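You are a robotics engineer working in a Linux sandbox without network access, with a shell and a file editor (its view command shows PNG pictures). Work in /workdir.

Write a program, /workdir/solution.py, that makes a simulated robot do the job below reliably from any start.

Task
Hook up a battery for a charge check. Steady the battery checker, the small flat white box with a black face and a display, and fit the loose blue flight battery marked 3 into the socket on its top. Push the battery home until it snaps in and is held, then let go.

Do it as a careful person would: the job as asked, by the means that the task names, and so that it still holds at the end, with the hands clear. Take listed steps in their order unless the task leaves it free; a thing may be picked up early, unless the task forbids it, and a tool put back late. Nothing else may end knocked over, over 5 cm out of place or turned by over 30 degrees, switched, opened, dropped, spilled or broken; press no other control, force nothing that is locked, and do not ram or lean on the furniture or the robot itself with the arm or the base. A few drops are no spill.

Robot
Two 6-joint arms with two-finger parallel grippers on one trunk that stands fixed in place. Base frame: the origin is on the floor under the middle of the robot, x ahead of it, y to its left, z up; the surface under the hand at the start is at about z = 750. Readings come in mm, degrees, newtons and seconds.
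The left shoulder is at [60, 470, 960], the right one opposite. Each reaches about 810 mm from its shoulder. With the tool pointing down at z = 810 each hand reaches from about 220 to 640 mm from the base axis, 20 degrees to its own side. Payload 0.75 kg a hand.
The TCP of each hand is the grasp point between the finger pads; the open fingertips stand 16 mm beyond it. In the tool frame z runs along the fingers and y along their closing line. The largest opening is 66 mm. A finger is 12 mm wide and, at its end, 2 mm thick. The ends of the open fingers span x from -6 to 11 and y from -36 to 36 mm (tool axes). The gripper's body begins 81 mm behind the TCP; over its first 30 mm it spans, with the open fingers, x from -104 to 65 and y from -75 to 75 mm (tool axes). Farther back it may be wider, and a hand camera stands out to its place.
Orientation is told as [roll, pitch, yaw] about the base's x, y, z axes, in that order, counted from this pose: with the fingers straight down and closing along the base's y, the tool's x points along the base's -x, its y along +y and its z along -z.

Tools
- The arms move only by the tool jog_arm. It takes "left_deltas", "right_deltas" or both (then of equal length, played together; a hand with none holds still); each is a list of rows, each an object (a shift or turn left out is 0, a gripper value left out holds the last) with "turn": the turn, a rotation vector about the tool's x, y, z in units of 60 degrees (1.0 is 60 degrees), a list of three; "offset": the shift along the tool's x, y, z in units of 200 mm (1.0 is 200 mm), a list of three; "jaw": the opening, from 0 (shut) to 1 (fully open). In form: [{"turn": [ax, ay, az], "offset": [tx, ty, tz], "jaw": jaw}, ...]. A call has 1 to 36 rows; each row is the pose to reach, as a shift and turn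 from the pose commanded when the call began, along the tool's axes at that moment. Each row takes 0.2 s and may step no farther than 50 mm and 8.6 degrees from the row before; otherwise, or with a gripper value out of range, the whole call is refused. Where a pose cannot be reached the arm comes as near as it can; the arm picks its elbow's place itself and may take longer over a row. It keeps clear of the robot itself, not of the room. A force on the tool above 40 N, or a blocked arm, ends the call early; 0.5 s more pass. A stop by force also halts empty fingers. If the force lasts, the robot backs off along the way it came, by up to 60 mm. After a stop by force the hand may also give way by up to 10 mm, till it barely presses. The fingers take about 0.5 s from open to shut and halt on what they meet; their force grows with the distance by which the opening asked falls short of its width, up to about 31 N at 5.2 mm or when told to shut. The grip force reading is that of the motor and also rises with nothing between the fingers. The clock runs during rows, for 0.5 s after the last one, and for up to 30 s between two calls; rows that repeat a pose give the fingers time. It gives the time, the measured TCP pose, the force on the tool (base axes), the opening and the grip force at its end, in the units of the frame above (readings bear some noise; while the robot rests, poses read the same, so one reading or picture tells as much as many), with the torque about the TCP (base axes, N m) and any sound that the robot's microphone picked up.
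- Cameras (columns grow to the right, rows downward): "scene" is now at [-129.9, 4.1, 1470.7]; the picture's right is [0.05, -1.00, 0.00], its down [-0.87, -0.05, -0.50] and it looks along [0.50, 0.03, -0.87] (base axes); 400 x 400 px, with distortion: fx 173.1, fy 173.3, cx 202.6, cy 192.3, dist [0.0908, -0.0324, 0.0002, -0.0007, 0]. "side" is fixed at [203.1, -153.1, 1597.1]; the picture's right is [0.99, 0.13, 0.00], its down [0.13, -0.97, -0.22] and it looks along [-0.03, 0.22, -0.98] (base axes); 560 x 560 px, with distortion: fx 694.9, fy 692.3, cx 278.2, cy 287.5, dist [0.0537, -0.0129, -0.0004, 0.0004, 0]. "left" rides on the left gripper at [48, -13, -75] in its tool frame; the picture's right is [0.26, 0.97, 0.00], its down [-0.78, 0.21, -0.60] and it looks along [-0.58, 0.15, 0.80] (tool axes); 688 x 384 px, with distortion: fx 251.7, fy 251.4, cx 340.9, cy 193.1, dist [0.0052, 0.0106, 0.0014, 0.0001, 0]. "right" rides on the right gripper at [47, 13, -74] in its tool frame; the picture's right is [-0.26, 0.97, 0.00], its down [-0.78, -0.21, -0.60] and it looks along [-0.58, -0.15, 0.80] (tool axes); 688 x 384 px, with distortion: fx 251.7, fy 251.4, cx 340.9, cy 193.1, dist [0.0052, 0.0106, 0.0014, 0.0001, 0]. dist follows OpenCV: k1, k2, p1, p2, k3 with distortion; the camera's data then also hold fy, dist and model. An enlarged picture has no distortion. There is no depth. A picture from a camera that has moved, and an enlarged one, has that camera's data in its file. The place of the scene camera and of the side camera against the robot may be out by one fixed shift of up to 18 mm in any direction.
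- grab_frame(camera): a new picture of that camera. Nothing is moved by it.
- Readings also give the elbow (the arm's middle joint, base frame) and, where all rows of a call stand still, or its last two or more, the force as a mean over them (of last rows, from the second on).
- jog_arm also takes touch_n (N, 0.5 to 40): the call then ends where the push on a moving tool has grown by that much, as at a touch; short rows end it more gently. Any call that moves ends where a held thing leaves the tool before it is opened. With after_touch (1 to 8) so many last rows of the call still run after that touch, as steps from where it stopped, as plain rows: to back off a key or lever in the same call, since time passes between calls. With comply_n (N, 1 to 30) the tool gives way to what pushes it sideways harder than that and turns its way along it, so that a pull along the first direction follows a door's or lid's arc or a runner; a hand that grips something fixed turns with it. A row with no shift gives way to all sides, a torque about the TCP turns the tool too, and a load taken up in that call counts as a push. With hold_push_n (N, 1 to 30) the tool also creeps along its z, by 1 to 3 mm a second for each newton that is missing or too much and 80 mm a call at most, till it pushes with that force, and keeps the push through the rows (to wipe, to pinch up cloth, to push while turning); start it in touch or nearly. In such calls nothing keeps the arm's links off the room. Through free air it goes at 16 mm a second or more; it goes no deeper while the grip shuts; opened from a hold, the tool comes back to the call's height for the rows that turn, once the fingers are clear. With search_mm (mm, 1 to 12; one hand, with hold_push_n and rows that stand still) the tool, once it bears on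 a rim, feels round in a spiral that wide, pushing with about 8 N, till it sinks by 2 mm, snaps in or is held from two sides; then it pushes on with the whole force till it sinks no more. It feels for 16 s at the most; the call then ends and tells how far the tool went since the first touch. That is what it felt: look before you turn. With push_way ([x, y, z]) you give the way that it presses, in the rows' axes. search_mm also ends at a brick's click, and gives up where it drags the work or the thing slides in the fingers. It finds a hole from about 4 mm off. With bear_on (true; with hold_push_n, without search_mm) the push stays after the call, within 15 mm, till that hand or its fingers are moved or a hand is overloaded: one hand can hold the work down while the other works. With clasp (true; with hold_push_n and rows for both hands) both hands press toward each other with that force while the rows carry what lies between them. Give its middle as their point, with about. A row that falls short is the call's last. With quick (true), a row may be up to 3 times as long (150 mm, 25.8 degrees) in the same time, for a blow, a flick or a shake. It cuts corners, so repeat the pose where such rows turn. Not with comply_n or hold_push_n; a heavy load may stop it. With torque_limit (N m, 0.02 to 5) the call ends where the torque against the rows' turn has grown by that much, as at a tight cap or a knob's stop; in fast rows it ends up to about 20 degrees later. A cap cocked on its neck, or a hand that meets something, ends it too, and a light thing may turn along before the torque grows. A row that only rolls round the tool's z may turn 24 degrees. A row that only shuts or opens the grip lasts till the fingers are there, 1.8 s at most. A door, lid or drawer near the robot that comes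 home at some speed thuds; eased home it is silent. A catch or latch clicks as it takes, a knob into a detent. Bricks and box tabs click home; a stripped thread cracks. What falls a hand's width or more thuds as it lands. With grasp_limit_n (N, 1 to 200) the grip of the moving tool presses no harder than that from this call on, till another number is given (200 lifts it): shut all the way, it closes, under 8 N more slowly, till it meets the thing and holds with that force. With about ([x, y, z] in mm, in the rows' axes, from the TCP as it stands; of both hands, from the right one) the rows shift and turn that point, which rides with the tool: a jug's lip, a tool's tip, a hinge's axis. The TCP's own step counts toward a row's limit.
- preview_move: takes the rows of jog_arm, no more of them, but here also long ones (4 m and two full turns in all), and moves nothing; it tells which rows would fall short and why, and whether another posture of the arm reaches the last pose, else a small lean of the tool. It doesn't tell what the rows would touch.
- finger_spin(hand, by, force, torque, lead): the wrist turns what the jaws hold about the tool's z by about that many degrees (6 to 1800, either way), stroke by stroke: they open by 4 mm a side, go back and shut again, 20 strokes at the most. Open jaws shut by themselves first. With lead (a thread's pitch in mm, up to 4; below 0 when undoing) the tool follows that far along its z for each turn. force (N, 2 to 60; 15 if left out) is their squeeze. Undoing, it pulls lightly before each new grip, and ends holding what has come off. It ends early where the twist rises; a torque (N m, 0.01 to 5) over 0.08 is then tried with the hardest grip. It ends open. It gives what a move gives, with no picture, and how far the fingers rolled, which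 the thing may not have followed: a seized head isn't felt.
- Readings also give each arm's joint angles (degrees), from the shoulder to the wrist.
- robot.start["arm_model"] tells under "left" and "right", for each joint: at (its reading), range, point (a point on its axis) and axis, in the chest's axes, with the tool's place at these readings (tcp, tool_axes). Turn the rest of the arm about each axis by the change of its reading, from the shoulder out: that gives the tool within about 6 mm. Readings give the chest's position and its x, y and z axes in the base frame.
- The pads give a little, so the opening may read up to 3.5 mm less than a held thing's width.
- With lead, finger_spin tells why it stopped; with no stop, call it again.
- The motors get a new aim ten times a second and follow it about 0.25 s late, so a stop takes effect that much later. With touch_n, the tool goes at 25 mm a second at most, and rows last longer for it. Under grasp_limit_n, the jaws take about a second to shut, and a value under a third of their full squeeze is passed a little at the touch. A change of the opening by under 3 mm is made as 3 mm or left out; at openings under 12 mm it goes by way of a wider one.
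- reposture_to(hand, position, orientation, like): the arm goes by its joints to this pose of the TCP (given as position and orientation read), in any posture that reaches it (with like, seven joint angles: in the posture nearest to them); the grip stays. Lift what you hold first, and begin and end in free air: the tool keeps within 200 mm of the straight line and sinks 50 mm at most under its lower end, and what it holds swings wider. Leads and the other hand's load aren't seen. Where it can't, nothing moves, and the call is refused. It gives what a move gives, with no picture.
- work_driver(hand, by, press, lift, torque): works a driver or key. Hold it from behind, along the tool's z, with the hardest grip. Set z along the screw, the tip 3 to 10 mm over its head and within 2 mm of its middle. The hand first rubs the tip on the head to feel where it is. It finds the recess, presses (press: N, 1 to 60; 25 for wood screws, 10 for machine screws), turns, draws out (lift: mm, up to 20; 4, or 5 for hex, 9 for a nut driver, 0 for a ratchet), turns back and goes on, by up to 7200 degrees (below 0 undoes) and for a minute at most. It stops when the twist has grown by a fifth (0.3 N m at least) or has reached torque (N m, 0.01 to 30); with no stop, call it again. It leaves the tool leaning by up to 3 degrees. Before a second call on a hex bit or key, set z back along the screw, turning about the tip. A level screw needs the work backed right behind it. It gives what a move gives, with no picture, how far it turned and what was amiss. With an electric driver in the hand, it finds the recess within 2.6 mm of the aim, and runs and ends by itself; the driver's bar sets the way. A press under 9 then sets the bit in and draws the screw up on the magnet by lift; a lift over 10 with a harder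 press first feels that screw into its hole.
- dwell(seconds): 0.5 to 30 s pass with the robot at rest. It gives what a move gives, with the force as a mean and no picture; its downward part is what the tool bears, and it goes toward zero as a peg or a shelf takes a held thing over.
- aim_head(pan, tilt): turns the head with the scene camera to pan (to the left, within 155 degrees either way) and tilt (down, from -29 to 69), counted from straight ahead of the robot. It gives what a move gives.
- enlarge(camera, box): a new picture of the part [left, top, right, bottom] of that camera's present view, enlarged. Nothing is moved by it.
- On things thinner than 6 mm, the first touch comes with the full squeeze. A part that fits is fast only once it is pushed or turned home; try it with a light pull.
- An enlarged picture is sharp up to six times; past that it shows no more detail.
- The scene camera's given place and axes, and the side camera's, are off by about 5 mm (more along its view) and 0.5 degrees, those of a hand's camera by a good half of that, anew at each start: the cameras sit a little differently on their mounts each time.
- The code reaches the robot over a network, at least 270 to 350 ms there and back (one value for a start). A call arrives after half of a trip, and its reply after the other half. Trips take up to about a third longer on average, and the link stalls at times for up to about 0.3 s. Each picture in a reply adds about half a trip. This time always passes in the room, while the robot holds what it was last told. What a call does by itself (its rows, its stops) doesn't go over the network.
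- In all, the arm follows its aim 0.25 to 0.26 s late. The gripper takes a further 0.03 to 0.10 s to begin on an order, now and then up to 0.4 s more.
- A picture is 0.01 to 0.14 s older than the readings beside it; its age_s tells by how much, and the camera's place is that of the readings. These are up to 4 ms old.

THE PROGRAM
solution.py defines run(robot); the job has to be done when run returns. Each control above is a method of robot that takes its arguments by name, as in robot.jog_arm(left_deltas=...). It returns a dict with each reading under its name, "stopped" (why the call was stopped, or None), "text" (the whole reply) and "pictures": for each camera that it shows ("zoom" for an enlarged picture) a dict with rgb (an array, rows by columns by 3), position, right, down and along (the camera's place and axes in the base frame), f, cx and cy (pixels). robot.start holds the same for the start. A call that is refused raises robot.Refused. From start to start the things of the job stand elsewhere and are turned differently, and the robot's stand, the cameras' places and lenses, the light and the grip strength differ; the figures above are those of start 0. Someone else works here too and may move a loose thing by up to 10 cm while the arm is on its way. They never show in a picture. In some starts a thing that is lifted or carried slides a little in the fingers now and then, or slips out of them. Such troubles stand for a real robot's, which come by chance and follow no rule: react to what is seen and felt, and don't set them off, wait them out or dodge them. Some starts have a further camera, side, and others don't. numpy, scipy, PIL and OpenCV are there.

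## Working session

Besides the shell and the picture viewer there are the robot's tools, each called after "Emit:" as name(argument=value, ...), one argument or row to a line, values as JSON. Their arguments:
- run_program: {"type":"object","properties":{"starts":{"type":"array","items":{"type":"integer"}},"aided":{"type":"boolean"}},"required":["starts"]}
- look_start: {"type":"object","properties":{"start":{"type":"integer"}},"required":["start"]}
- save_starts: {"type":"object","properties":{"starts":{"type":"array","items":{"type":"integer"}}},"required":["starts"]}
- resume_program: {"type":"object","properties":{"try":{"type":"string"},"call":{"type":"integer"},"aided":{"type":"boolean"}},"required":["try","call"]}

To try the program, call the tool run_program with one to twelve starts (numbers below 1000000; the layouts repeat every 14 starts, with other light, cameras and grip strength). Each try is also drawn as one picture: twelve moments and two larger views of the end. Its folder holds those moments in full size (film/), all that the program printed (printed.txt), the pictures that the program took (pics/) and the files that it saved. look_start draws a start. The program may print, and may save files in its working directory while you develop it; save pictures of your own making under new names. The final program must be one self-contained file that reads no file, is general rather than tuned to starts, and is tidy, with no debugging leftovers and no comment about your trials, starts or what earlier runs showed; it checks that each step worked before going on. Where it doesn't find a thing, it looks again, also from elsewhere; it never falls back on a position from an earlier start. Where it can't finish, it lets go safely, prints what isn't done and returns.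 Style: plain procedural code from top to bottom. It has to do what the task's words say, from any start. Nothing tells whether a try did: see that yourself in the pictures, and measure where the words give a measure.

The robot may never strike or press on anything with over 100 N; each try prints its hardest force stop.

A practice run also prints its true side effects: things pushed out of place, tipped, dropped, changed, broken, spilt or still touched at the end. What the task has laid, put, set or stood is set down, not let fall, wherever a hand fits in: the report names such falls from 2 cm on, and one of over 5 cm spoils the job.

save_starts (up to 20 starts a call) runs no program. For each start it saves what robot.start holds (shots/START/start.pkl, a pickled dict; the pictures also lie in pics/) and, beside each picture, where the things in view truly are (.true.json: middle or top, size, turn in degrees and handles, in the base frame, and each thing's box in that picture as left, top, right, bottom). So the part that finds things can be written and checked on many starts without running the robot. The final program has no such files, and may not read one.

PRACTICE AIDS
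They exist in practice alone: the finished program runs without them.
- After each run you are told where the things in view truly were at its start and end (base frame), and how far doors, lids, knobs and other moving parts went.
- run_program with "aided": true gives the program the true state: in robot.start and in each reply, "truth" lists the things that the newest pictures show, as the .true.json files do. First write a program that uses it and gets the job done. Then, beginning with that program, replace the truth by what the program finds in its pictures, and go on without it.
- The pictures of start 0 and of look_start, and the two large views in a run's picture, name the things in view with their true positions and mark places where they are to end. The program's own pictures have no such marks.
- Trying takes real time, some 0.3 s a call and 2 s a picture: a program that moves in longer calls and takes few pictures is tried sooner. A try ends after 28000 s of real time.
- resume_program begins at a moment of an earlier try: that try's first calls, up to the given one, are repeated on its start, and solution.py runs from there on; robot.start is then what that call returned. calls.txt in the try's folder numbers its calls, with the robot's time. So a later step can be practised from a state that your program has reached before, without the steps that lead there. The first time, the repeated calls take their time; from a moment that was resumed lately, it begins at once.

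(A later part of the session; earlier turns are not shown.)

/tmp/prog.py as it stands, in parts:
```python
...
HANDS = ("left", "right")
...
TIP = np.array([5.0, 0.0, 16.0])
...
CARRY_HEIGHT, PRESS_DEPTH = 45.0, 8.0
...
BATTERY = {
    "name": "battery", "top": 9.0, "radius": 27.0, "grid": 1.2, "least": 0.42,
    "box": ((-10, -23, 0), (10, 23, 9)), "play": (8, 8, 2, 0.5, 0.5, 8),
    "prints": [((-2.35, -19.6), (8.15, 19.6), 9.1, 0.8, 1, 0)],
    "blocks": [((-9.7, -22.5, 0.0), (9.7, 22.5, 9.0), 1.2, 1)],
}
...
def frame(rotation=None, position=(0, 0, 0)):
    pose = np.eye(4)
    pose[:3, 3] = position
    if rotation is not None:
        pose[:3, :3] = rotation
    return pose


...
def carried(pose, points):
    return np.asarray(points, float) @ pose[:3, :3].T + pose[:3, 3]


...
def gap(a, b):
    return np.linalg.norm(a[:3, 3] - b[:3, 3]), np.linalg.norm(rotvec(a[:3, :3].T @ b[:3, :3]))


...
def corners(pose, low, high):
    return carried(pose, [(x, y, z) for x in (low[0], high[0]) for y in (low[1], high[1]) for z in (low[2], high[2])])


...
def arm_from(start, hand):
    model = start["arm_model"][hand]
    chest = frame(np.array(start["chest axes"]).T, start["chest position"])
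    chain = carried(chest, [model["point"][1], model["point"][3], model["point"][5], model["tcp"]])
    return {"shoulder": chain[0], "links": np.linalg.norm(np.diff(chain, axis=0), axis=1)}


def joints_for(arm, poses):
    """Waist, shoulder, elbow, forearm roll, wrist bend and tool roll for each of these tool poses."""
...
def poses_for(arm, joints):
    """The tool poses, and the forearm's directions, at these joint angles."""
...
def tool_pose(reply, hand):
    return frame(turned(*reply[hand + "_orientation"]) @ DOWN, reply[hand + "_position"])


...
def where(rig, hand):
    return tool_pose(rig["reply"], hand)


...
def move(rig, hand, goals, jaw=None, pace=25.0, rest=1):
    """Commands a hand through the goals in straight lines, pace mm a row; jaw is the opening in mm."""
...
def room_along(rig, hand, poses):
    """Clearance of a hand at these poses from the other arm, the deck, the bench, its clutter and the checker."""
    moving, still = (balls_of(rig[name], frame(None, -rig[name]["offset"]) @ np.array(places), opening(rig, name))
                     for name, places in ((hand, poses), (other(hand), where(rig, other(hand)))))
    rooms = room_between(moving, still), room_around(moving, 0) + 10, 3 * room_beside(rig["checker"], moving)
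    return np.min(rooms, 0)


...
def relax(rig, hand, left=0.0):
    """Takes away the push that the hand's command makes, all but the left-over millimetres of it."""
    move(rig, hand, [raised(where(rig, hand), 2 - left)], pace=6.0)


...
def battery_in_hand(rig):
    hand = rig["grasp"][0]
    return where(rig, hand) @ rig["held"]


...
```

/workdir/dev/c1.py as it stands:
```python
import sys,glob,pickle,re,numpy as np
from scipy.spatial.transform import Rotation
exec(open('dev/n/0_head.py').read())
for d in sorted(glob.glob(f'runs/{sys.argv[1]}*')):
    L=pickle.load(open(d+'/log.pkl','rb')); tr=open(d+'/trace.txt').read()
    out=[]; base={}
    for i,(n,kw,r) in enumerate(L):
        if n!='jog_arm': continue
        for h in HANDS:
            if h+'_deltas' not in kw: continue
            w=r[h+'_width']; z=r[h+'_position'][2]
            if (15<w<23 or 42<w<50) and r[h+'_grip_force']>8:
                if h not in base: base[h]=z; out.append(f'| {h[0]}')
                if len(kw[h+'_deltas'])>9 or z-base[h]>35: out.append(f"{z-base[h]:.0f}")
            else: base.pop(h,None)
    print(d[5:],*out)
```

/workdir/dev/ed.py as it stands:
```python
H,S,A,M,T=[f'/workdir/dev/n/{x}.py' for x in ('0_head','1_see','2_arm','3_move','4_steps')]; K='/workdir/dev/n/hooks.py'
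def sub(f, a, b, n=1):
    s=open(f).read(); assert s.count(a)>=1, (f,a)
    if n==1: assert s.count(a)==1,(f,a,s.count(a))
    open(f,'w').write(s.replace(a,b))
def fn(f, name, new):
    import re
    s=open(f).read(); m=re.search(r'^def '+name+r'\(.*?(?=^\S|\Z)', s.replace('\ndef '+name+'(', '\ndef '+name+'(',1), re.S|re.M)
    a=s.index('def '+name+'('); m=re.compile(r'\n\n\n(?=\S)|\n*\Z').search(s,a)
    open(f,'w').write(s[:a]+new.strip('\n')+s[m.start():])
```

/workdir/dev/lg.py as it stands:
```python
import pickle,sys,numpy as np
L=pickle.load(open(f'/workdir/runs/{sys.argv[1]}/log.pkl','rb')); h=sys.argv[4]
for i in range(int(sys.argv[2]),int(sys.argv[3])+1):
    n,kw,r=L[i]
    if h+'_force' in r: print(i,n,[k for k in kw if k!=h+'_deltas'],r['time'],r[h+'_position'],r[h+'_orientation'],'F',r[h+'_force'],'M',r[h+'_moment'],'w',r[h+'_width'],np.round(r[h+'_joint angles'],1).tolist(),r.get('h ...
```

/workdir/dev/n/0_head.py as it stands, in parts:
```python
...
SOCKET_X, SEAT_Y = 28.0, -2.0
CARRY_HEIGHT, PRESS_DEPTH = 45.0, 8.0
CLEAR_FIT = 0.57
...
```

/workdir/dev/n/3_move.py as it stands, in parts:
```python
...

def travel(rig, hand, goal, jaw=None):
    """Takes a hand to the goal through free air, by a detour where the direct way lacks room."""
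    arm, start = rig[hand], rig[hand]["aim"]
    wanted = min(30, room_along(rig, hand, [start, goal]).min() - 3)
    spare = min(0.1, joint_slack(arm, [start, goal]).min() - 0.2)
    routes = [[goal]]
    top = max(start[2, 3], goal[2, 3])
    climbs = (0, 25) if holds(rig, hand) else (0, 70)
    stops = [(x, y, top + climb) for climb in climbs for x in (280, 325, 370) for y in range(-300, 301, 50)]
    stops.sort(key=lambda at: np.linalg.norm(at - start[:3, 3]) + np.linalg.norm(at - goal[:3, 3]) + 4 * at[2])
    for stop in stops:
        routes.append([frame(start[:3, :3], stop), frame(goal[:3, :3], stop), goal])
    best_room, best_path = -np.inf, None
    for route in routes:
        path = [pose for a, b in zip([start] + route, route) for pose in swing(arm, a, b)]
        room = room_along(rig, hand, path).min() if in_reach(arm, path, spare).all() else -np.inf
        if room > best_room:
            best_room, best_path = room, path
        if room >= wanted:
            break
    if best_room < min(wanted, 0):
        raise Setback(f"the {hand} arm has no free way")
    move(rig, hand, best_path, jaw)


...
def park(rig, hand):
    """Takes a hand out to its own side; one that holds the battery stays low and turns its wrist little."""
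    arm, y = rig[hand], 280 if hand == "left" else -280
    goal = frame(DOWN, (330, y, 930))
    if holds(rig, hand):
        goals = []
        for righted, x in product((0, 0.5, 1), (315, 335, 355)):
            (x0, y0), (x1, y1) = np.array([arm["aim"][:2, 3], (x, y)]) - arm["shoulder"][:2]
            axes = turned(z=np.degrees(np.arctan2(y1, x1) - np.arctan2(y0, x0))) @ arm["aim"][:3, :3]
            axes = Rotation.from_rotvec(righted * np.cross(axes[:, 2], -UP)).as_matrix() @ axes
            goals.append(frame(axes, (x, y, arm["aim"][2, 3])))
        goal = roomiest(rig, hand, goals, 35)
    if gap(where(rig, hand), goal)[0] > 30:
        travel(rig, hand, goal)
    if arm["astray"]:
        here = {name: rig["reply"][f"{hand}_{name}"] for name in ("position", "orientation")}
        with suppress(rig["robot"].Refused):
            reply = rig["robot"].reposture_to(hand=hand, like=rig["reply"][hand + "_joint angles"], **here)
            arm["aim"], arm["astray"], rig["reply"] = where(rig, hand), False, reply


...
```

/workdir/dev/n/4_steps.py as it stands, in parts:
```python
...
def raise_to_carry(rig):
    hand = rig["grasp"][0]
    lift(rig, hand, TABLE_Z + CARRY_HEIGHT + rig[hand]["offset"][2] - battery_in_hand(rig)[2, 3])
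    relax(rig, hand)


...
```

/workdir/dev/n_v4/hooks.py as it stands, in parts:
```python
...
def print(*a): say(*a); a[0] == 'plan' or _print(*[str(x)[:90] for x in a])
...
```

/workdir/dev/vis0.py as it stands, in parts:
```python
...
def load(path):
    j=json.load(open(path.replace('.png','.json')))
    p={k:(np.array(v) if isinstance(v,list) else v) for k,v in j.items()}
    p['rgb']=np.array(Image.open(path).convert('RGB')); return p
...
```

Emit:
run_program(
  starts=[153,154,156,157,158,160],
)

```text
start 153: the program ran to its end; ended at 450 s after 224 calls; force stops 0; side effects: none; picture: runs/039_start153/film.png
truly, at the start (base frame, mm): battery checker middle [272.0, -91.0, 764.0], turned 132.0 degrees; number 3 flight battery middle [350.0, 100.0, 754.0], turned -90.0 degrees; bench scale tare button middle [524.0, -155.0, 769.0], slid to -0.0 (shut 0.0, open 2.0); white remote elevator stick middle [565.0, 230.0, 803.0], turned to 0.0 degrees (shut 0.0, open 22.0); white remote aileron gimbal middle [565.0, 230.0, 786.0], turned to 0.0 degrees (shut -22.0, open 22.0); white remote power button middle [558.0, 276.0, 786.0], slid to -0.0 (shut 0.0, open 1.0); remote control middle [538.0, 274.0, 768.0], turned -85.0 degrees; white remote throttle stick middle [552.0, 319.0, 802.0], turned to -0.0 degrees (shut 0.0, open 32.0); white remote rudder gimbal middle [558.0, 319.0, 786.0], turned to 0.0 degrees (shut -22.0, open 22.0); bench scale middle [610.0, -100.0, 759.0], turned -90.0 degrees; balsa sheet middle [590.0, -330.0, 753.0], turned -96.0 degrees
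truly, at the end (base frame, mm): battery checker middle [273.0, -90.0, 764.0], turned 132.0 degrees; white remote throttle stick middle [552.0, 319.0, 802.0], turned to -0.0 degrees (shut 0.0, open 32.0); remote control middle [538.0, 274.0, 768.0], turned -85.0 degrees; white remote power button middle [558.0, 276.0, 786.0], slid to -0.0 (shut 0.0, open 1.0); number 3 flight battery middle [256.0, -68.0, 775.0], turned 132.0 degrees; white remote elevator stick middle [565.0, 230.0, 803.0], turned to 0.0 degrees (shut 0.0, open 22.0); white remote rudder gimbal middle [558.0, 319.0, 786.0], turned to 0.0 degrees (shut -22.0, open 22.0); white remote aileron gimbal middle [565.0, 230.0, 786.0], turned to 0.0 degrees (shut -22.0, open 22.0); balsa sheet middle [590.0, -330.0, 753.0], turned -96.0 degrees; plywood doubler middle [525.0, -530.0, 751.0], turned -79.0 degrees; bench scale middle [610.0, -100.0, 759.0], turned -90.0 degrees; foam offcut middle [524.0, -634.0, 753.0], turned -70.0 degrees; sanding block middle [670.0, -500.0, 765.0], turned -10.0 degrees; spare wing panel middle [745.0, -330.0, 754.0], turned -90.0 degrees
truly, parts that move: bench scale tare button slides from 0 (shut) to 2 (open) mm: -0 at the start, -0 to -0 on the way, -0 at the end; white remote elevator stick turns from 0 (shut) to 22 (open) degrees: 0 at the start, 0 to 0 on the way, 0 at the end; white remote aileron gimbal turns from -22 (shut) to 22 (open) degrees: 0 at the start, 0 to 0 on the way, 0 at the end; white remote power button slides from 0 (shut) to 1 (open) mm: -0 at the start, -0 to -0 on the way, -0 at the end; white remote throttle stick turns from 0 (shut) to 32 (open) degrees: -0 at the start, -0 to -0 on the way, -0 at the end; white remote rudder gimbal turns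 from -22 (shut) to 22 (open) degrees: 0 at the start, 0 to 0 on the way, 0 at the end; port sport plane propeller turns from 0 (shut) to 360 (open) degrees: -0 at the start, -0 to -0 on the way, -0 at the end; starboard sport plane propeller turns from 0 (shut) to 360 (open) degrees: -0 at the start, -0 to -0 on the way, -0 at the end
Setback: dropped for the test
The battery is home and held, and the display shows its charge.
cpu 68

start 154: the program ran to its end; ended at 539 s after 275 calls; force stops 0; side effects: none; picture: runs/039_start154/film.png
truly, at the start (base frame, mm): battery checker middle [250.0, -112.0, 764.0], turned 119.0 degrees; bench scale tare button middle [474.0, -155.0, 769.0], slid to -0.0 (shut 0.0, open 2.0); number 3 flight battery middle [300.0, 100.0, 754.0], turned -90.0 degrees; bench scale middle [560.0, -100.0, 759.0], turned -90.0 degrees; white remote elevator stick middle [515.0, 230.0, 803.0], turned to 0.0 degrees (shut 0.0, open 22.0); balsa sheet middle [540.0, -330.0, 753.0], turned -96.0 degrees; white remote aileron gimbal middle [515.0, 230.0, 786.0], turned to 0.0 degrees (shut -22.0, open 22.0); white remote flight mode switch middle [490.0, 275.0, 787.0], slid to 4.0 (shut 0.0, open 8.0); white remote power button middle [508.0, 276.0, 786.0], slid to -0.0 (shut 0.0, open 1.0); white remote throttle stick middle [502.0, 319.0, 802.0], turned to -0.0 degrees (shut 0.0, open 32.0); remote control middle [488.0, 274.0, 768.0], turned -85.0 degrees; white remote rudder gimbal middle [508.0, 319.0, 786.0], turned to 0.0 degrees (shut -22.0, open 22.0); balsa offcut middle [689.0, -44.0, 753.0], turned -98.0 degrees; spare wing panel middle [695.0, -330.0, 754.0], turned -90.0 degrees; thrust stand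 switch middle [759.0, -155.0, 780.0], slid to 0.0 (shut 0.0, open 10.0); plywood doubler middle [475.0, -530.0, 751.0], turned -79.0 degrees
truly, at the end (base frame, mm): battery checker middle [248.0, -116.0, 764.0], turned 117.0 degrees; white remote flight mode switch middle [490.0, 275.0, 787.0], slid to 4.0 (shut 0.0, open 8.0); white remote throttle stick middle [502.0, 319.0, 802.0], turned to -0.0 degrees (shut 0.0, open 32.0); remote control middle [488.0, 274.0, 768.0], turned -85.0 degrees; white remote power button middle [508.0, 276.0, 786.0], slid to -0.0 (shut 0.0, open 1.0); white remote elevator stick middle [515.0, 230.0, 803.0], turned to 0.0 degrees (shut 0.0, open 22.0); white remote rudder gimbal middle [508.0, 319.0, 786.0], turned to 0.0 degrees (shut -22.0, open 22.0); white remote aileron gimbal middle [515.0, 230.0, 786.0], turned to 0.0 degrees (shut -22.0, open 22.0); bench scale tare button middle [474.0, -155.0, 769.0], slid to -0.0 (shut 0.0, open 2.0); number 3 flight battery middle [237.0, -90.0, 775.0], turned 117.0 degrees; balsa sheet middle [540.0, -330.0, 753.0], turned -96.0 degrees; plywood doubler middle [475.0, -530.0, 751.0], turned -79.0 degrees; bench scale middle [560.0, -100.0, 759.0], turned -90.0 degrees; spare wing panel middle [695.0, -330.0, 754.0], turned -90.0 degrees; sanding block middle [620.0, -500.0, 765.0], turned -10.0 degrees; foam offcut middle [474.0, -634.0, 753.0], turned -70.0 degrees
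truly, parts that move: bench scale tare button slides from 0 (shut) to 2 (open) mm: -0 at the start, -0 to -0 on the way, -0 at the end; white remote elevator stick turns from 0 (shut) to 22 (open) degrees: 0 at the start, 0 to 0 on the way, 0 at the end; white remote aileron gimbal turns from -22 (shut) to 22 (open) degrees: 0 at the start, 0 to 0 on the way, 0 at the end; white remote flight mode switch slides from 0 (shut) to 8 (open) mm: 4 at the start, 4 to 4 on the way, 4 at the end; white remote power button slides from 0 (shut) to 1 (open) mm: -0 at the start, -0 to -0 on the way, -0 at the end; white remote throttle stick turns from 0 (shut) to 32 (open) degrees: -0 at the start, -0 to -0 on the way, -0 at the end; white remote rudder gimbal turns from -22 (shut) to 22 (open) degrees: 0 at the start, 0 to 0 on the way, 0 at the end; thrust stand switch slides from 0 (shut) to 10 (open) mm: 0 at the start, 0 to 0 on the way, 0 at the end
Setback: dropped for the test
The battery is home and held, and the display shows its charge.
cpu 86

start 156: the program ran to its end; ended at 669 s after 332 calls; force stops 0; side effects: none; picture: runs/039_start156/film.png
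truly, at the start (base frame, mm): battery checker middle [292.0, -45.0, 764.0], turned 5.0 degrees; white remote elevator stick middle [515.0, 180.0, 803.0], turned to 0.0 degrees (shut 0.0, open 22.0); white remote right steering trim button middle [496.0, 180.0, 786.0], slid to -0.0 (shut 0.0, open 1.0); white remote left steering trim button middle [495.0, 193.0, 786.0], slid to -0.0 (shut 0.0, open 1.0); white remote flight mode switch middle [490.0, 226.0, 787.0], slid to 4.0 (shut 0.0, open 8.0); white remote nose-up trim button middle [503.0, 204.0, 786.0], slid to -0.0 (shut 0.0, open 1.0); white remote throttle stick middle [502.0, 269.0, 802.0], turned to -0.0 degrees (shut 0.0, open 32.0); white remote aileron gimbal middle [515.0, 180.0, 786.0], turned to 0.0 degrees (shut -22.0, open 22.0); white remote power button middle [508.0, 226.0, 786.0], slid to -0.0 (shut 0.0, open 1.0); white remote right turning trim button middle [489.0, 258.0, 786.0], slid to -0.0 (shut 0.0, open 1.0); white remote light button middle [499.0, 249.0, 786.0], slid to -0.0 (shut 0.0, open 1.0); white remote left turning trim button middle [488.0, 271.0, 786.0], slid to -0.0 (shut 0.0, open 1.0); white remote rate button middle [512.0, 248.0, 786.0], slid to -0.0 (shut 0.0, open 1.0); remote control middle [488.0, 224.0, 768.0], turned -85.0 degrees; white remote rudder gimbal middle [508.0, 270.0, 786.0], turned to 0.0 degrees (shut -22.0, open 22.0); number 3 flight battery middle [300.0, 50.0, 754.0], turned -90.0 degrees
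truly, at the end (base frame, mm): battery checker middle [295.0, -43.0, 764.0], turned 7.0 degrees; white remote left turning trim button middle [488.0, 271.0, 786.0], slid to -0.0 (shut 0.0, open 1.0); white remote throttle stick middle [502.0, 269.0, 802.0], turned to -0.0 degrees (shut 0.0, open 32.0); white remote right turning trim button middle [489.0, 258.0, 786.0], slid to -0.0 (shut 0.0, open 1.0); white remote flight mode switch middle [490.0, 226.0, 787.0], slid to 4.0 (shut 0.0, open 8.0); white remote light button middle [499.0, 249.0, 786.0], slid to -0.0 (shut 0.0, open 1.0); bench scale tare button middle [474.0, -205.0, 769.0], slid to -0.0 (shut 0.0, open 2.0); white remote rudder gimbal middle [508.0, 270.0, 786.0], turned to 0.0 degrees (shut -22.0, open 22.0); remote control middle [488.0, 224.0, 768.0], turned -85.0 degrees; white remote rate button middle [512.0, 248.0, 786.0], slid to -0.0 (shut 0.0, open 1.0); white remote power button middle [508.0, 226.0, 786.0], slid to -0.0 (shut 0.0, open 1.0); white remote left steering trim button middle [495.0, 193.0, 786.0], slid to -0.0 (shut 0.0, open 1.0); white remote right steering trim button middle [496.0, 180.0, 786.0], slid to -0.0 (shut 0.0, open 1.0); white remote elevator stick middle [515.0, 180.0, 803.0], turned to 0.0 degrees (shut 0.0, open 22.0); white remote aileron gimbal middle [515.0, 180.0, 786.0], turned to 0.0 degrees (shut -22.0, open 22.0); number 3 flight battery middle [323.0, -42.0, 775.0], turned 5.0 degrees
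truly, parts that move: white remote elevator stick turns from 0 (shut) to 22 (open) degrees: 0 at the start, 0 to 0 on the way, 0 at the end; white remote right steering trim button slides from 0 (shut) to 1 (open) mm: -0 at the start, -0 to -0 on the way, -0 at the end; white remote left steering trim button slides from 0 (shut) to 1 (open) mm: -0 at the start, -0 to -0 on the way, -0 at the end; white remote flight mode switch slides from 0 (shut) to 8 (open) mm: 4 at the start, 4 to 4 on the way, 4 at the end; white remote nose-up trim button slides from 0 (shut) to 1 (open) mm: -0 at the start, -0 to -0 on the way, -0 at the end; white remote throttle stick turns from 0 (shut) to 32 (open) degrees: -0 at the start, -0 to -0 on the way, -0 at the end; white remote aileron gimbal turns from -22 (shut) to 22 (open) degrees: 0 at the start, 0 to 0 on the way, 0 at the end; white remote power button slides from 0 (shut) to 1 (open) mm: -0 at the start, -0 to -0 on the way, -0 at the end
Setback: dropped for the test
The battery is home and held, and the display shows its charge.
cpu 163

start 157: the program ran to its end; ended at 541 s after 278 calls; force stops 0; side effects: none; picture: runs/039_start157/film.png
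truly, at the start (base frame, mm): battery checker middle [284.0, -10.0, 764.0], turned 76.0 degrees; number 3 flight battery middle [300.0, 100.0, 754.0], turned -90.0 degrees; white remote elevator stick middle [515.0, 230.0, 803.0], turned to 0.0 degrees (shut 0.0, open 22.0); white remote flight mode switch middle [490.0, 276.0, 787.0], slid to 4.0 (shut 0.0, open 8.0); white remote aileron gimbal middle [515.0, 230.0, 786.0], turned to 0.0 degrees (shut -22.0, open 22.0); white remote power button middle [508.0, 276.0, 786.0], slid to -0.0 (shut 0.0, open 1.0); white remote throttle stick middle [502.0, 319.0, 802.0], turned to -0.0 degrees (shut 0.0, open 32.0); bench scale tare button middle [474.0, -155.0, 769.0], slid to -0.0 (shut 0.0, open 2.0); remote control middle [488.0, 274.0, 768.0], turned -85.0 degrees; white remote rudder gimbal middle [508.0, 320.0, 786.0], turned to 0.0 degrees (shut -22.0, open 22.0); bench scale middle [560.0, -100.0, 759.0], turned -90.0 degrees
truly, at the end (base frame, mm): battery checker middle [286.0, -9.0, 764.0], turned 76.0 degrees; white remote throttle stick middle [502.0, 319.0, 802.0], turned to -0.0 degrees (shut 0.0, open 32.0); remote control middle [488.0, 274.0, 768.0], turned -85.0 degrees; white remote power button middle [508.0, 276.0, 786.0], slid to -0.0 (shut 0.0, open 1.0); white remote elevator stick middle [515.0, 230.0, 803.0], turned to 0.0 degrees (shut 0.0, open 22.0); white remote rudder gimbal middle [508.0, 320.0, 786.0], turned to 0.0 degrees (shut -22.0, open 22.0); white remote aileron gimbal middle [515.0, 230.0, 786.0], turned to 0.0 degrees (shut -22.0, open 22.0); bench scale tare button middle [474.0, -155.0, 769.0], slid to -0.0 (shut 0.0, open 2.0); balsa sheet middle [540.0, -330.0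, 753.0], turned -96.0 degrees; number 3 flight battery middle [294.0, 17.0, 775.0], turned 77.0 degrees; bench scale middle [560.0, -100.0, 759.0], turned -90.0 degrees; plywood doubler middle [475.0, -530.0, 751.0], turned -79.0 degrees; balsa offcut middle [615.0, -445.0, 753.0], turned -15.0 degrees; spare wing panel middle [695.0, -330.0, 754.0], turned -90.0 degrees; sanding block middle [620.0, -500.0, 765.0], turned -10.0 degrees; foam offcut middle [475.0, -634.0, 753.0], turned -70.0 degrees
truly, parts that move: white remote elevator stick turns from 0 (shut) to 22 (open) degrees: 0 at the start, 0 to 0 on the way, 0 at the end; white remote flight mode switch slides from 0 (shut) to 8 (open) mm: 4 at the start, 4 to 4 on the way, 4 at the end; white remote aileron gimbal turns from -22 (shut) to 22 (open) degrees: 0 at the start, 0 to 0 on the way, 0 at the end; white remote power button slides from 0 (shut) to 1 (open) mm: -0 at the start, -0 to -0 on the way, -0 at the end; white remote throttle stick turns from 0 (shut) to 32 (open) degrees: -0 at the start, -0 to -0 on the way, -0 at the end; bench scale tare button slides from 0 (shut) to 2 (open) mm: -0 at the start, -0 to -0 on the way, -0 at the end; white remote rudder gimbal turns from -22 (shut) to 22 (open) degrees: 0 at the start, 0 to 0 on the way, 0 at the end; white remote left steering trim button slides from 0 (shut) to 1 (open) mm: -0 at the start, -0 to -0 on the way, -0 at the end
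Setback: dropped for the test
The battery is home and held, and the display shows its charge.
cpu 92

start 158: the program ran to its end; ended at 455 s after 235 calls; force stops 0; side effects: checker was pushed out of place; picture: runs/039_start158/film.png
truly, at the start (base frame, mm): battery checker middle [276.0, -23.0, 764.0], turned 129.0 degrees; bench scale tare button middle [474.0, -105.0, 769.0], slid to -0.0 (shut 0.0, open 2.0); white remote elevator stick middle [515.0, 280.0, 803.0], turned to 0.0 degrees (shut 0.0, open 22.0); number 3 flight battery middle [300.0, 150.0, 754.0], turned -90.0 degrees; white remote right steering trim button middle [496.0, 279.0, 786.0], slid to -0.0 (shut 0.0, open 1.0); white remote left steering trim button middle [495.0, 293.0, 786.0], slid to -0.0 (shut 0.0, open 1.0); white remote aileron gimbal middle [515.0, 280.0, 786.0], turned to 0.0 degrees (shut -22.0, open 22.0); white remote flight mode switch middle [490.0, 325.0, 787.0], slid to 4.0 (shut 0.0, open 8.0); white remote power button middle [508.0, 326.0, 786.0], slid to -0.0 (shut 0.0, open 1.0); white remote throttle stick middle [502.0, 369.0, 802.0], turned to -0.0 degrees (shut 0.0, open 32.0); remote control middle [488.0, 324.0, 768.0], turned -85.0 degrees; bench scale middle [560.0, -50.0, 759.0], turned -90.0 degrees; white remote rudder gimbal middle [508.0, 369.0, 786.0], turned to 0.0 degrees (shut -22.0, open 22.0); balsa sheet middle [540.0, -280.0, 753.0], turned -96.0 degrees; balsa offcut middle [689.0, 6.0, 753.0], turned -98.0 degrees; starboard sport plane propeller middle [717.0, 228.0, 796.0], turned to -0.0 degrees (shut 0.0, open 360.0)
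truly, at the end (base frame, mm): battery checker middle [347.0, 200.0, 764.0], turned 76.0 degrees; number 3 flight battery middle [355.0, 227.0, 775.0], turned 77.0 degrees; white remote flight mode switch middle [490.0, 325.0, 787.0], slid to 4.0 (shut 0.0, open 8.0); white remote elevator stick middle [515.0, 280.0, 803.0], turned to 0.0 degrees (shut 0.0, open 22.0); white remote throttle stick middle [502.0, 369.0, 802.0], turned to -0.0 degrees (shut 0.0, open 32.0); remote control middle [488.0, 324.0, 768.0], turned -85.0 degrees; white remote power button middle [508.0, 326.0, 786.0], slid to -0.0 (shut 0.0, open 1.0); white remote aileron gimbal middle [515.0, 280.0, 786.0], turned to 0.0 degrees (shut -22.0, open 22.0); white remote rudder gimbal middle [508.0, 369.0, 786.0], turned to 0.0 degrees (shut -22.0, open 22.0); bench scale tare button middle [474.0, -105.0, 769.0], slid to -0.0 (shut 0.0, open 2.0); balsa sheet middle [540.0, -280.0, 753.0], turned -96.0 degrees; plywood doubler middle [475.0, -480.0, 751.0], turned -79.0 degrees; bench scale middle [560.0, -50.0, 759.0], turned -90.0 degrees; sanding block middle [620.0, -450.0, 765.0], turned -10.0 degrees; foam offcut middle [474.0, -584.0, 753.0], turned -70.0 degrees; spare wing panel middle [695.0, -280.0, 754.0], turned -90.0 degrees
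truly, parts that move: bench scale tare button slides from 0 (shut) to 2 (open) mm: -0 at the start, -0 to -0 on the way, -0 at the end; white remote elevator stick turns from 0 (shut) to 22 (open) degrees: 0 at the start, 0 to 0 on the way, 0 at the end; white remote right steering trim button slides from 0 (shut) to 1 (open) mm: -0 at the start, -0 to -0 on the way, -0 at the end; white remote left steering trim button slides from 0 (shut) to 1 (open) mm: -0 at the start, -0 to -0 on the way, -0 at the end; white remote aileron gimbal turns from -22 (shut) to 22 (open) degrees: 0 at the start, 0 to 0 on the way, 0 at the end; white remote flight mode switch slides from 0 (shut) to 8 (open) mm: 4 at the start, 4 to 4 on the way, 4 at the end; white remote power button slides from 0 (shut) to 1 (open) mm: -0 at the start, -0 to -0 on the way, -0 at the end; white remote throttle stick turns from 0 (shut) to 32 (open) degrees: -0 at the start, -0 to -0 on the way, -0 at the end
Setback: dropped for the test
Setback: the left arm was held up (out of reach)
The battery is home and held, and the display shows its charge.
cpu 60

start 160: the program ran to its end; ended at 223 s after 114 calls; force stops 0; side effects: none; picture: runs/039_start160/film.png
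truly, at the start (base frame, mm): battery checker middle [285.0, -45.0, 764.0], turned -21.0 degrees; number 3 flight battery middle [300.0, 100.0, 754.0], turned -90.0 degrees; white remote elevator stick middle [515.0, 230.0, 803.0], turned to 0.0 degrees (shut 0.0, open 22.0); bench scale tare button middle [474.0, -155.0, 769.0], slid to -0.0 (shut 0.0, open 2.0); white remote aileron gimbal middle [515.0, 230.0, 786.0], turned to 0.0 degrees (shut -22.0, open 22.0); white remote power button middle [508.0, 276.0, 786.0], slid to -0.0 (shut 0.0, open 1.0); white remote throttle stick middle [502.0, 319.0, 802.0], turned to -0.0 degrees (shut 0.0, open 32.0); remote control middle [488.0, 274.0, 768.0], turned -85.0 degrees; white remote rudder gimbal middle [508.0, 320.0, 786.0], turned to 0.0 degrees (shut -22.0, open 22.0); bench scale middle [560.0, -100.0, 759.0], turned -90.0 degrees
truly, at the end (base frame, mm): battery checker middle [287.0, -45.0, 764.0], turned -23.0 degrees; white remote throttle stick middle [502.0, 319.0, 802.0], turned to -0.0 degrees (shut 0.0, open 32.0); remote control middle [488.0, 274.0, 768.0], turned -85.0 degrees; white remote power button middle [508.0, 276.0, 786.0], slid to -0.0 (shut 0.0, open 1.0); white remote elevator stick middle [515.0, 230.0, 803.0], turned to 0.0 degrees (shut 0.0, open 22.0); white remote rudder gimbal middle [508.0, 320.0, 786.0], turned to 0.0 degrees (shut -22.0, open 22.0); white remote aileron gimbal middle [515.0, 230.0, 786.0], turned to 0.0 degrees (shut -22.0, open 22.0); bench scale tare button middle [474.0, -155.0, 769.0], slid to -0.0 (shut 0.0, open 2.0); number 3 flight battery middle [312.0, -58.0, 775.0], turned -21.0 degrees; balsa sheet middle [540.0, -330.0, 753.0], turned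 -96.0 degrees; plywood doubler middle [475.0, -530.0, 751.0], turned -79.0 degrees; bench scale middle [560.0, -100.0, 759.0], turned -90.0 degrees; spare wing panel middle [695.0, -330.0, 754.0], turned -90.0 degrees; sanding block middle [620.0, -500.0, 765.0], turned -10.0 degrees; foam offcut middle [475.0, -634.0, 753.0], turned -70.0 degrees; starboard sport plane propeller middle [717.0, 178.0, 796.0], turned to -0.0 degrees (shut 0.0, open 360.0)
truly, parts that move: white remote elevator stick turns from 0 (shut) to 22 (open) degrees: 0 at the start, 0 to 0 on the way, 0 at the end; bench scale tare button slides from 0 (shut) to 2 (open) mm: -0 at the start, -0 to -0 on the way, -0 at the end; white remote aileron gimbal turns from -22 (shut) to 22 (open) degrees: 0 at the start, 0 to 0 on the way, 0 at the end; white remote power button slides from 0 (shut) to 1 (open) mm: -0 at the start, -0 to -0 on the way, -0 at the end; white remote throttle stick turns from 0 (shut) to 32 (open) degrees: -0 at the start, -0 to -0 on the way, -0 at the end; white remote rudder gimbal turns from -22 (shut) to 22 (open) degrees: 0 at the start, 0 to 0 on the way, 0 at the end; port sport plane propeller turns from 0 (shut) to 360 (open) degrees: -0 at the start, -0 to -0 on the way, -0 at the end; starboard sport plane propeller turns from 0 (shut) to 360 (open) degrees: -0 at the start, -0 to -0 on the way, -0 at the end
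Setback: dropped for the test
The battery is home and held, and the display shows its charge.
cpu 26
```

```bash
cd /workdir; grep -E "^(--|Setback|DROP|While|   !|long|touch|letgo)| scene C" runs/039_start158/trace.txt | cut -c1-200 | head -70
```

```text
-- carry_on c0
0 c1 t0 scene C0.98 [280.8 -17.8 762.8] [ -0.7   0.1 128.4]
1 c2 t0 scene C0.99 [280.9 -18.1 762. ] [ -0.7   0.3 128.4]
-- grasp c7 left (-90, 0)
long travel left 35
touch left [ 8.9  5.8  3.   0.5 -2.3 -2.5 -2.6 -2.5] Fz [ 5  6  6  6  6 13 17 22]
-- raise_to_carry c30
DROP at [251. -64. 795.]
long travel left 31
Setback: dropped for the test
-- draw_back c37
-- carry_on c43
11 c44 t88 scene C0.98 [280.6 -17.6 751.3] [ -0.7   0.1 128.4]
12 c45 t88 scene C0.99 [280.8 -18.  750.4] [ -0.7   0.3 128.4]
-- grasp c47 left (180, 0)
   ! 57 ["left hand out of reach, approached as far as the arm can: row 2 (row 2: the arm would meet the robot's body; short by 8.0 mm and 0.0 degrees)"]
touch left [15.] Fz [4]
Setback: the left arm was held up (out of reach)
-- draw_back c57
-- carry_on c65
18 c66 t134 scene C0.98 [280.7 -17.6 750.7] [ -0.7   0.1 128.4]
19 c67 t134 scene C0.99 [280.8 -18.  750. ] [ -0.7   0.3 128.4]
-- slide_clear c69
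touch right [10.8  7.8  4.8  1.6  1.   0.9  0.5  0.4] Fz [ 5  6  5  4  7 12 16 18]
-- draw_back c85
-- carry_on c90
25 c91 t183 scene C0.99 [280.6 -17.6 751. ] [ -0.7   0.1 128.4]
26 c92 t183 scene C0.99 [280.7 -18.  750.1] [ -0.7   0.3 128.4]
-- grasp c94 left (180, -18)
touch left [ 6.5  2.2 -0.2 -0.5 -0.5 -0.5] Fz [ 4  4  6  8 10 11]
-- raise_to_carry c119
-- draw_back c123
-- raise_to_carry c124
-- carry_on c129
35 c130 t255 scene C0.31 [345.2 141.6 752. ] [  0.4   0.1 -98.5]
36 c131 t255 scene C0.42 [351.9 164.8 745.8] [-0.8  0.1 80.5]
37 c132 t255 scene C0.87 [351.7 188.  752.9] [-0.8 -0.3 81.1]
38 c133 t255 scene C0.90 [352.6 188.4 750.7] [-0.6 -0.3 81.1]
-- set_down c134 ('left', (180, -18)) ('left', (-90, 0))
touch left [ 7.2  4.5  1.6 -0.5 -2.5 -4.5 -6.8 -9.3 -9.4 -9.4 -9.5] Fz [ 5  4  4  5  4  4  5  5  9 11 13]
letgo [ 0.2 -0.3  0. ] [0.8 2.2 0. ] [-0.1  2.2  7.5] [ 1.5  1.5 13.6] [ 1.2  2.7 34.6]
long travel left 33
-- draw_back c154
-- carry_on c156
40 c157 t305 scene C0.26 [342.6 139.3 753.3] [   0.2   -0.1 -100.6]
41 c158 t305 scene C0.42 [351.7 164.5 745.5] [-0.9  0.  80.6]
42 c159 t305 scene C0.87 [351.5 187.9 752.5] [-0.8 -0.3 81. ]
43 c160 t305 scene C0.90 [352.6 188.3 750.2] [-0.6 -0.3 81.1]
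-- grasp c162 left (-90, 0)
touch left [8.6 6.8 4.2 0.1 0.  0.  0. ] Fz [ 5  5  5  6  8 12 14]
-- raise_to_carry c184
-- steady c190 right
long travel right 41
touch right [7.9 6.5 4.5 4.3 4.1 4.1] Fz [ 7  6  8  9 10 11]
-- bring_over c206
-- lay c208
-- push_home c216
   ! 218 ['heard: snap']
letgo [ 0.2 -0.1  0. ] [ 0.1 -2.2 -0.4] [-0.9 -1.5  9.5] [ 0.1 -0.7 34.4]
-- draw_back c224
long travel right 46
```

```bash
cd /workdir; python3 dev/lg.py 039_start158 114 129 left | cut -c1-200; grep -E "^3[0-4] c" runs/039_start158/trace.txt | cut -c1-140; cat > dev/p3.py <<'E'
import pickle,sys,numpy as np
sys.path.insert(0,'/tmp'); from prog import *
np.set_printoptions(precision=0,suppress=True,linewidth=200)
run,h,a,b=sys.argv[1],sys.argv[2],int(sys.argv[3]),int(sys.argv[4])
L=pickle.load(open(f'/workdir/runs/{run}/log.pkl','rb'))
st=pickle.load(open(f'/workdir/runs/{run}/state{a}.pkl','rb'))
rig={'reply':L[a][2],'checker':st[2]['checker'],'grasp':st[2]['grasp'],**st[1]}; aim=rig[h]['aim']; held=st[2]['held']
print('offset',rig[h]['offset'])
for i in range(a+1,b+1):
    rows=L[i][1].get(h+'_deltas',[])
    for r in rows:
        p=aim@frame(Rotation.from_rotvec(np.array(r['turn'])*60,degrees=True).as_matrix(),np.array(r['offset'])*200)
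        if len(rows)>8: print(i,p[:3,3],'tip',carried(p,TIP),'lowest of battery',corners(p@held,*BATTERY['box'])[:,2].min().round(),joints_for(rig[h],p)[0],room_along(rig,h,[p]))
    if rows: aim=p
E
python3 dev/p3.py 039_start158 left 123 129; ls runs/039_start158/film
```

```text
114 jog_arm [] 223.6 [235.1, -103.8, 762.5] [2.8, -14.0, -151.2] F [3.5, -7.2, 7.7] M [-0.51, -0.36, 0.16] w 64.4 [68.6, 63.3, 0.0, 43.3, 14.4, 69.4, -86.9] 
115 jog_arm [] 225.7 [234.7, -103.0, 762.5] [2.4, -14.2, -151.4] F [-9.0, 24.6, 5.3] M [-0.36, -0.31, 0.13] w 65.7 [68.5, 63.5, 0.0, 42.8, 14.6, 70.1, -87.2] 
116 jog_arm [] 227.7 [234.6, -103.7, 762.8] [2.0, -14.3, -151.2] F [-8.8, 27.5, 6.0] M [-0.32, -0.37, 0.13] w 65.3 [68.5, 64.1, 0.0, 41.7, 14.6, 71.0, -86.9] 
118 jog_arm [] 229.4 [234.5, -103.7, 762.8] [2.0, -14.3, -151.1] F [-0.6, 2.5, 7.0] M [-0.37, -0.23, 0.1] w 65.3 [68.5, 64.1, 0.0, 41.6, 14.7, 71.0, -86.9] 
119 jog_arm [] 231.3 [235.0, -103.9, 762.6] [2.1, -14.3, -151.2] F [4.7, -10.4, 6.7] M [0.15, 0.02, -0.08] w 45.0 [68.5, 64.1, 0.0, 41.6, 14.7, 70.9, -86.9] 
120 jog_arm [] 233.9 [233.0, -99.4, 763.3] [0.7, -14.2, -151.1] F [2.6, -7.5, -8.0] M [-0.34, -0.16, 0.06] w 45.0 [68.5, 64.0, 0.0, 41.7, 14.6, 72.3, -86.8] 
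121 jog_arm [] 236.1 [236.3, -106.0, 778.3] [2.5, -14.2, -151.1] F [9.2, -24.6, -6.6] M [0.33, 0.12, -0.08] w 45.0 [68.5, 62.9, 0.0, 41.0, 14.4, 72.3, -86.3] 
122 jog_arm [] 238.6 [235.3, -104.4, 809.7] [2.7, -14.3, -151.2] F [10.6, -26.6, -6.5] M [-0.27, -0.03, 0.06] w 45.0 [68.5, 59.4, 0.0, 41.7, 14.3, 74.7, -85.7] 
123 jog_arm [] 240.8 [234.6, -102.6, 805.2] [2.0, -14.1, -151.2] F [-0.5, 2.4, 3.8] M [0.34, 0.07, -0.06] w 45.0 [68.5, 60.0, 0.0, 41.4, 14.2, 75.2, -85.7] 
124 jog_arm [] 242.0 [233.8, -99.8, 798.6] [1.0, -14.0, -151.0] F [-8.5, 22.0, 2.0] M [-0.29, 0.02, 0.08] w 45.0 [68.5, 60.6, 0.0, 41.4, 14.1, 75.5, -85.7] 
125 jog_arm [] 244.2 [232.3, -96.9, 801.9] [-0.1, -13.9, -151.0] F [1.3, -2.3, -6.4] M [-0.27, -0.17, 0.01] w 45.0 [68.5, 60.6, 0.0, 40.8, 14.1, 77.3, -85.5] 
126 jog_arm [] 246.2 [233.7, -99.8, 806.6] [0.9, -13.9, -150.9] F [12.6, -31.3, -5.0] M [0.34, 0.16, -0.1] w 45.0 [68.5, 60.2, 0.0, 40.8, 14.0, 76.6, -85.3] 
127 jog_arm [] 248.4 [233.5, -97.2, 802.2] [0.4, -13.7, -150.7] F [-2.3, 6.9, 2.5] M [-0.1, -0.08, 0.03] w 45.0 [68.5, 60.2, 0.0, 41.6, 13.9, 76.3, -85.3] 
128 jog_arm [] 253.5 [310.3, 282.4, 798.6] [-0.9, -13.9, -114.4] F [8.9, -5.5, -7.0] M [0.07, 0.21, -0.11] w 45.0 [28.1, 14.6, 0.0, 129.5, 22.8, 38.3, -104.8] 
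129 jog_arm ['right_deltas'] 254.7 [310.3, 282.7, 798.7] [-0.9, -13.9, -114.3] F [9.0, -6.3, -7.3] M [0.06, 0.06, -0.09] w 45.0 [28.0, 14.5, 0.0, 129.5, 22.8, 38.3, -104.8] 
30 c100 t204 left B1.00 [ 237.2 -104.3  744. ] [-2.7 -3.8 29.9] tip [ 4.1 -0.6 23. ]
31 c102 t207 left B1.00 [ 237.8 -104.9  744.6] [-2.9 -3.8 30. ] tip [ 1.1  1.  30.8]
32 c105 t212 left B1.00 [ 237.  -104.7  744.5] [-2.8 -3.9 29.9] tip [ 1.1 -1.6 19.9]
33 c113 t222 left B0.97 [ 235.5 -104.5  744.3] [-2.3 -3.6 29.4] tip [ 1.2 -0.2  1.4]
34 c117 t228 left B0.98 [ 235.  -105.   743.5] [-2.3 -3.7 29.4] tip [1.4 0.6 2.5]
offset [-6. -9. -7.]
128 [250. -87. 809.] tip [251. -87. 792.] lowest of battery 788.0 [-67.  21.  34. -14.  75.  86.] [53.]
128 [266. -74. 809.] tip [266. -74. 792.] lowest of battery 788.0 [-64.  23.  38. -15.  73.  87.] [51.]
128 [279. -59. 809.] tip [280. -59. 792.] lowest of battery 788.0 [-62.  26.  43. -15.  70.  88.] [51.]
128 [293. -44. 809.] tip [294. -43. 792.] lowest of battery 788.0 [-60.  28.  47. -16.  69.  89.] [51.]
128 [305. -26. 809.] tip [305. -26. 792.] lowest of battery 788.0 [-58.  30.  52. -16.  66.  90.] [51.]
128 [316.  -9. 809.] tip [317.  -9. 792.] lowest of battery 788.0 [-56.  32.  56. -17.  64.  91.] [56.]
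128 [325.  10. 809.] tip [326.  10. 792.] lowest of battery 788.0 [-54.  35.  61. -17.  62.  92.] [56.]
128 [334.  29. 809.] tip [335.  29. 792.] lowest of battery 788.0 [-52.  37.  65. -18.  60.  93.] [56.]
128 [340.  49. 809.] tip [341.  49. 792.] lowest of battery 788.0 [-50.  39.  70. -18.  58.  94.] [56.]
128 [346.  69. 809.] tip [347.  69. 792.] lowest of battery 788.0 [-48.  41.  74. -19.  56.  95.] [56.]
128 [349.  90. 809.] tip [350.  90. 792.] lowest of battery 788.0 [-46.  44.  79. -19.  54.  96.] [56.]
128 [352. 111. 809.] tip [353. 111. 792.] lowest of battery 788.0 [-44.  46.  83. -20.  53.  97.] [55.]
128 [352. 133. 809.] tip [353. 133. 792.] lowest of battery 788.0 [-42.  49.  88. -20.  51.  98.] [54.]
128 [352. 154. 809.] tip [353. 155. 792.] lowest of battery 788.0 [-40.  51.  92. -20.  49.  99.] [53.]
128 [349. 176. 809.] tip [350. 176. 792.] lowest of battery 788.0 [-38.  53.  96. -21.  47. 100.] [55.]
128 [346. 197. 809.] tip [347. 198. 792.] lowest of battery 788.0 [-36.  56. 101. -21.  45. 101.] [56.]
128 [340. 218. 809.] tip [340. 219. 792.] lowest of battery 788.0 [-34.  58. 105. -22.  43. 102.] [56.]
128 [334. 240. 809.] tip [334. 240. 792.] lowest of battery 788.0 [-32.  61. 109. -22.  42. 103.] [56.]
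128 [324. 260. 809.] tip [325. 260. 792.] lowest of battery 788.0 [-30.  63. 114. -22.  40. 103.] [56.]
128 [315. 280. 809.] tip [316. 281. 792.] lowest of battery 788.0 [-28.  66. 118. -23.  38. 104.] [56.]
128 [315. 280. 809.] tip [316. 281. 792.] lowest of battery 788.0 [-28.  66. 118. -23.  38. 104.] [56.]
00_0s.png
01_24s.png
02_50s.png
03_75s.png
04_103s.png
05_131s.png
06_157s.png
07_198s.png
08_246s.png
09_305s.png
10_379s.png
11_455s.png
```

```bash
cd /workdir; cat > dev/p4.py <<'E'
import pickle,sys,glob,numpy as np
sys.path.insert(0,'/tmp'); from prog import *
np.set_printoptions(precision=1,suppress=True,linewidth=200)
R=[]
for d in sorted(glob.glob('/workdir/runs/03[5689]_*')):
    L=pickle.load(open(d+'/log.pkl','rb'))
    for h in HANDS:
        arm=arm_from(L[0][2],h); aim=tool_pose(L[0][2],h)
        for n,kw,r in L[1:]:
            if n=='reposture_to' and kw['hand']==h: aim=tool_pose(r,h)
            rows=kw.get(h+'_deltas')
            if not rows: continue
            P=[aim@frame(Rotation.from_rotvec(np.array(q['turn'])*60,degrees=True).as_matrix(),np.array(q['offset'])*200) for q in rows]
            if r['stopped'] or 'out of reach' in r['text']: aim=tool_pose(r,h); continue
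            aim=P[-1]
            if len(P)>8 and gap(P[-1],P[-2])[0]<1e-6 and gap(P[-2],P[-3])[0]>5:
                J=joints_for(arm,[P[-4],P[-1],tool_pose(r,h)]); w=tool_pose(r,h)
                R.append([np.hypot(*(w[:2,3]-arm['shoulder'][:2])),w[2,3]-aim[2,3],*(J[1]-J[0])[:3],*(J[1]-J[2])[:3],r[h+'_width']])
R=np.array(R)
for name,m in (('shoulder up',R[:,3]>.5),('shoulder down',R[:,3]<-.5)):
    for lo,hi in ((0,400),(400,520),(520,800)):
        q=R[m&(R[:,0]>lo)&(R[:,0]<=hi)]
        if len(q): print(name,lo,hi,len(q),'dz',np.percentile(q[:,1],[0,10,50,90,100]),'shoulder lead',np.percentile(q[:,6],[0,10,50,90,100]),'elbow',np.percentile(q[:,7],[0,10,50,90,100]))
E
python3 dev/p4.py; python3 dev/c1.py 036 | tail -12 | cut -c1-200
```

```text
shoulder up 0 400 156 dz [-11.1  -7.   -4.1  -2.7  -1.7] shoulder lead [0.3 0.6 1.  1.4 2.4] elbow [-0.8 -0.1  0.3  0.6  1. ]
shoulder up 400 520 3 dz [-11.3 -11.3 -11.2  -6.9  -5.8] shoulder lead [1.  1.1 1.5 1.6 1.7] elbow [0.4 0.4 0.4 0.7 0.8]
shoulder down 0 400 9 dz [-2.3  1.9  5.9  7.   8.4] shoulder lead [-1.  -0.9 -0.6 -0.2  0.1] elbow [-0.4 -0.3  0.2  0.6  0.7]
shoulder down 400 520 67 dz [-4.5  1.7  4.1  7.7  9.1] shoulder lead [-1.2 -0.9 -0.7 -0.3  0.3] elbow [-1.4 -0.7 -0.3  0.6  0.9]
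shoulder down 520 800 47 dz [-7.6 -2.9  2.4  4.4  4.9] shoulder lead [-0.8 -0.7 -0.4  0.1  0.9] elbow [-1.2 -0.8 -0.3  0.2  1.3]
036_start109 | l 43 44 40 40 46 46 50 49
036_start110 | l 44 44 43 48 46 47
036_start111 | l 44 45 41 48 46
036_start112 | l 44 44 41 47 46
036_start113 | l 44 44 41 47 46 46 35
036_start114 | l 44 46 43 44 33 38 39 36
036_start115 | l 44 45 42 48 46 35
036_start116 | l 44 45 40 49 47
036_start118 | l 42 44 38 50 36
036_start145 | r 42 44 44 45 44 49 49 | r 44 45 42 49 49 48
```

```bash
cd /workdir; python3 - <<'E'
exec(open('dev/ed.py').read())
sub(M,'''def travel(rig, hand, goal, jaw=None):
    """Takes a hand to the goal through free air, by a detour where the direct way lacks room."""
    arm, start = rig[hand], rig[hand]["aim"]
''','''def led(arm, start, path):
    """The commands that keep an arm on a path: each joint's runs ahead in the way that it turns."""
    joints = joints_for(arm, [start] + path)
    rising = (np.diff(joints, axis=0) > 0).astype(int)
    return list(poses_for(arm, joints[1:] + arm["lead"][rising, np.arange(6)])[0])


def travel(rig, hand, goal, jaw=None):
    """Takes a hand to the goal through free air, by a detour where the direct way lacks room."""
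    arm, start = rig[hand], where(rig, hand)
''')
sub(M,'move(rig, hand, best_path, jaw)','move(rig, hand, led(arm, start, best_path), jaw)')
sub(M,'''    arm, y = rig[hand], 280 if hand == "left" else -280
''','''    arm, now, y = rig[hand], where(rig, hand), 280 if hand == "left" else -280
''')
sub(M,'np.array([arm["aim"][:2, 3], (x, y)])','np.array([now[:2, 3], (x, y)])')
sub(M,'@ arm["aim"][:3, :3]\n','@ now[:3, :3]\n')
sub(M,'(x, y, arm["aim"][2, 3])','(x, y, now[2, 3])')
sub(M,'if gap(where(rig, hand), goal)[0] > 30:','if gap(now, goal)[0] > 30:')
sub(T,'''- battery_in_hand(rig)[2, 3])
    relax(rig, hand)
''','''- battery_in_hand(rig)[2, 3])
''')
sub(H,'CARRY_HEIGHT, PRESS_DEPTH = 45.0, 8.0','CARRY_HEIGHT, PRESS_DEPTH = 55.0, 8.0')
E
grep -n "CARRY_HEIGHT" dev/n/[0-4]*.py | cut -c1-170; cat dev/c1.py
```

```text
dev/n/0_head.py:27:CARRY_HEIGHT, PRESS_DEPTH = 55.0, 8.0
dev/n/4_steps.py:81:    lift(rig, hand, TABLE_Z + CARRY_HEIGHT + rig[hand]["offset"][2] - battery_in_hand(rig)[2, 3])
dev/n/4_steps.py:113:    travel(rig, hand, raised(goal, CARRY_HEIGHT))
dev/n/4_steps.py:176:    over = seen @ in_socket(-10, CARRY_HEIGHT - FACE_Z) @ inverse(rig["held"])
import sys,glob,pickle,re,numpy as np
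from scipy.spatial.transform import Rotation
exec(open('dev/n/0_head.py').read())
for d in sorted(glob.glob(f'runs/{sys.argv[1]}*')):
    L=pickle.load(open(d+'/log.pkl','rb')); tr=open(d+'/trace.txt').read()
    out=[]; base={}
    for i,(n,kw,r) in enumerate(L):
        if n!='jog_arm': continue
        for h in HANDS:
            if h+'_deltas' not in kw: continue
            w=r[h+'_width']; z=r[h+'_position'][2]
            if (15<w<23 or 42<w<50) and r[h+'_grip_force']>8:
                if h not in base: base[h]=z; out.append(f'| {h[0]}')
                if len(kw[h+'_deltas'])>9 or z-base[h]>35: out.append(f"{z-base[h]:.0f}")
            else: base.pop(h,None)
    print(d[5:],*out)
```

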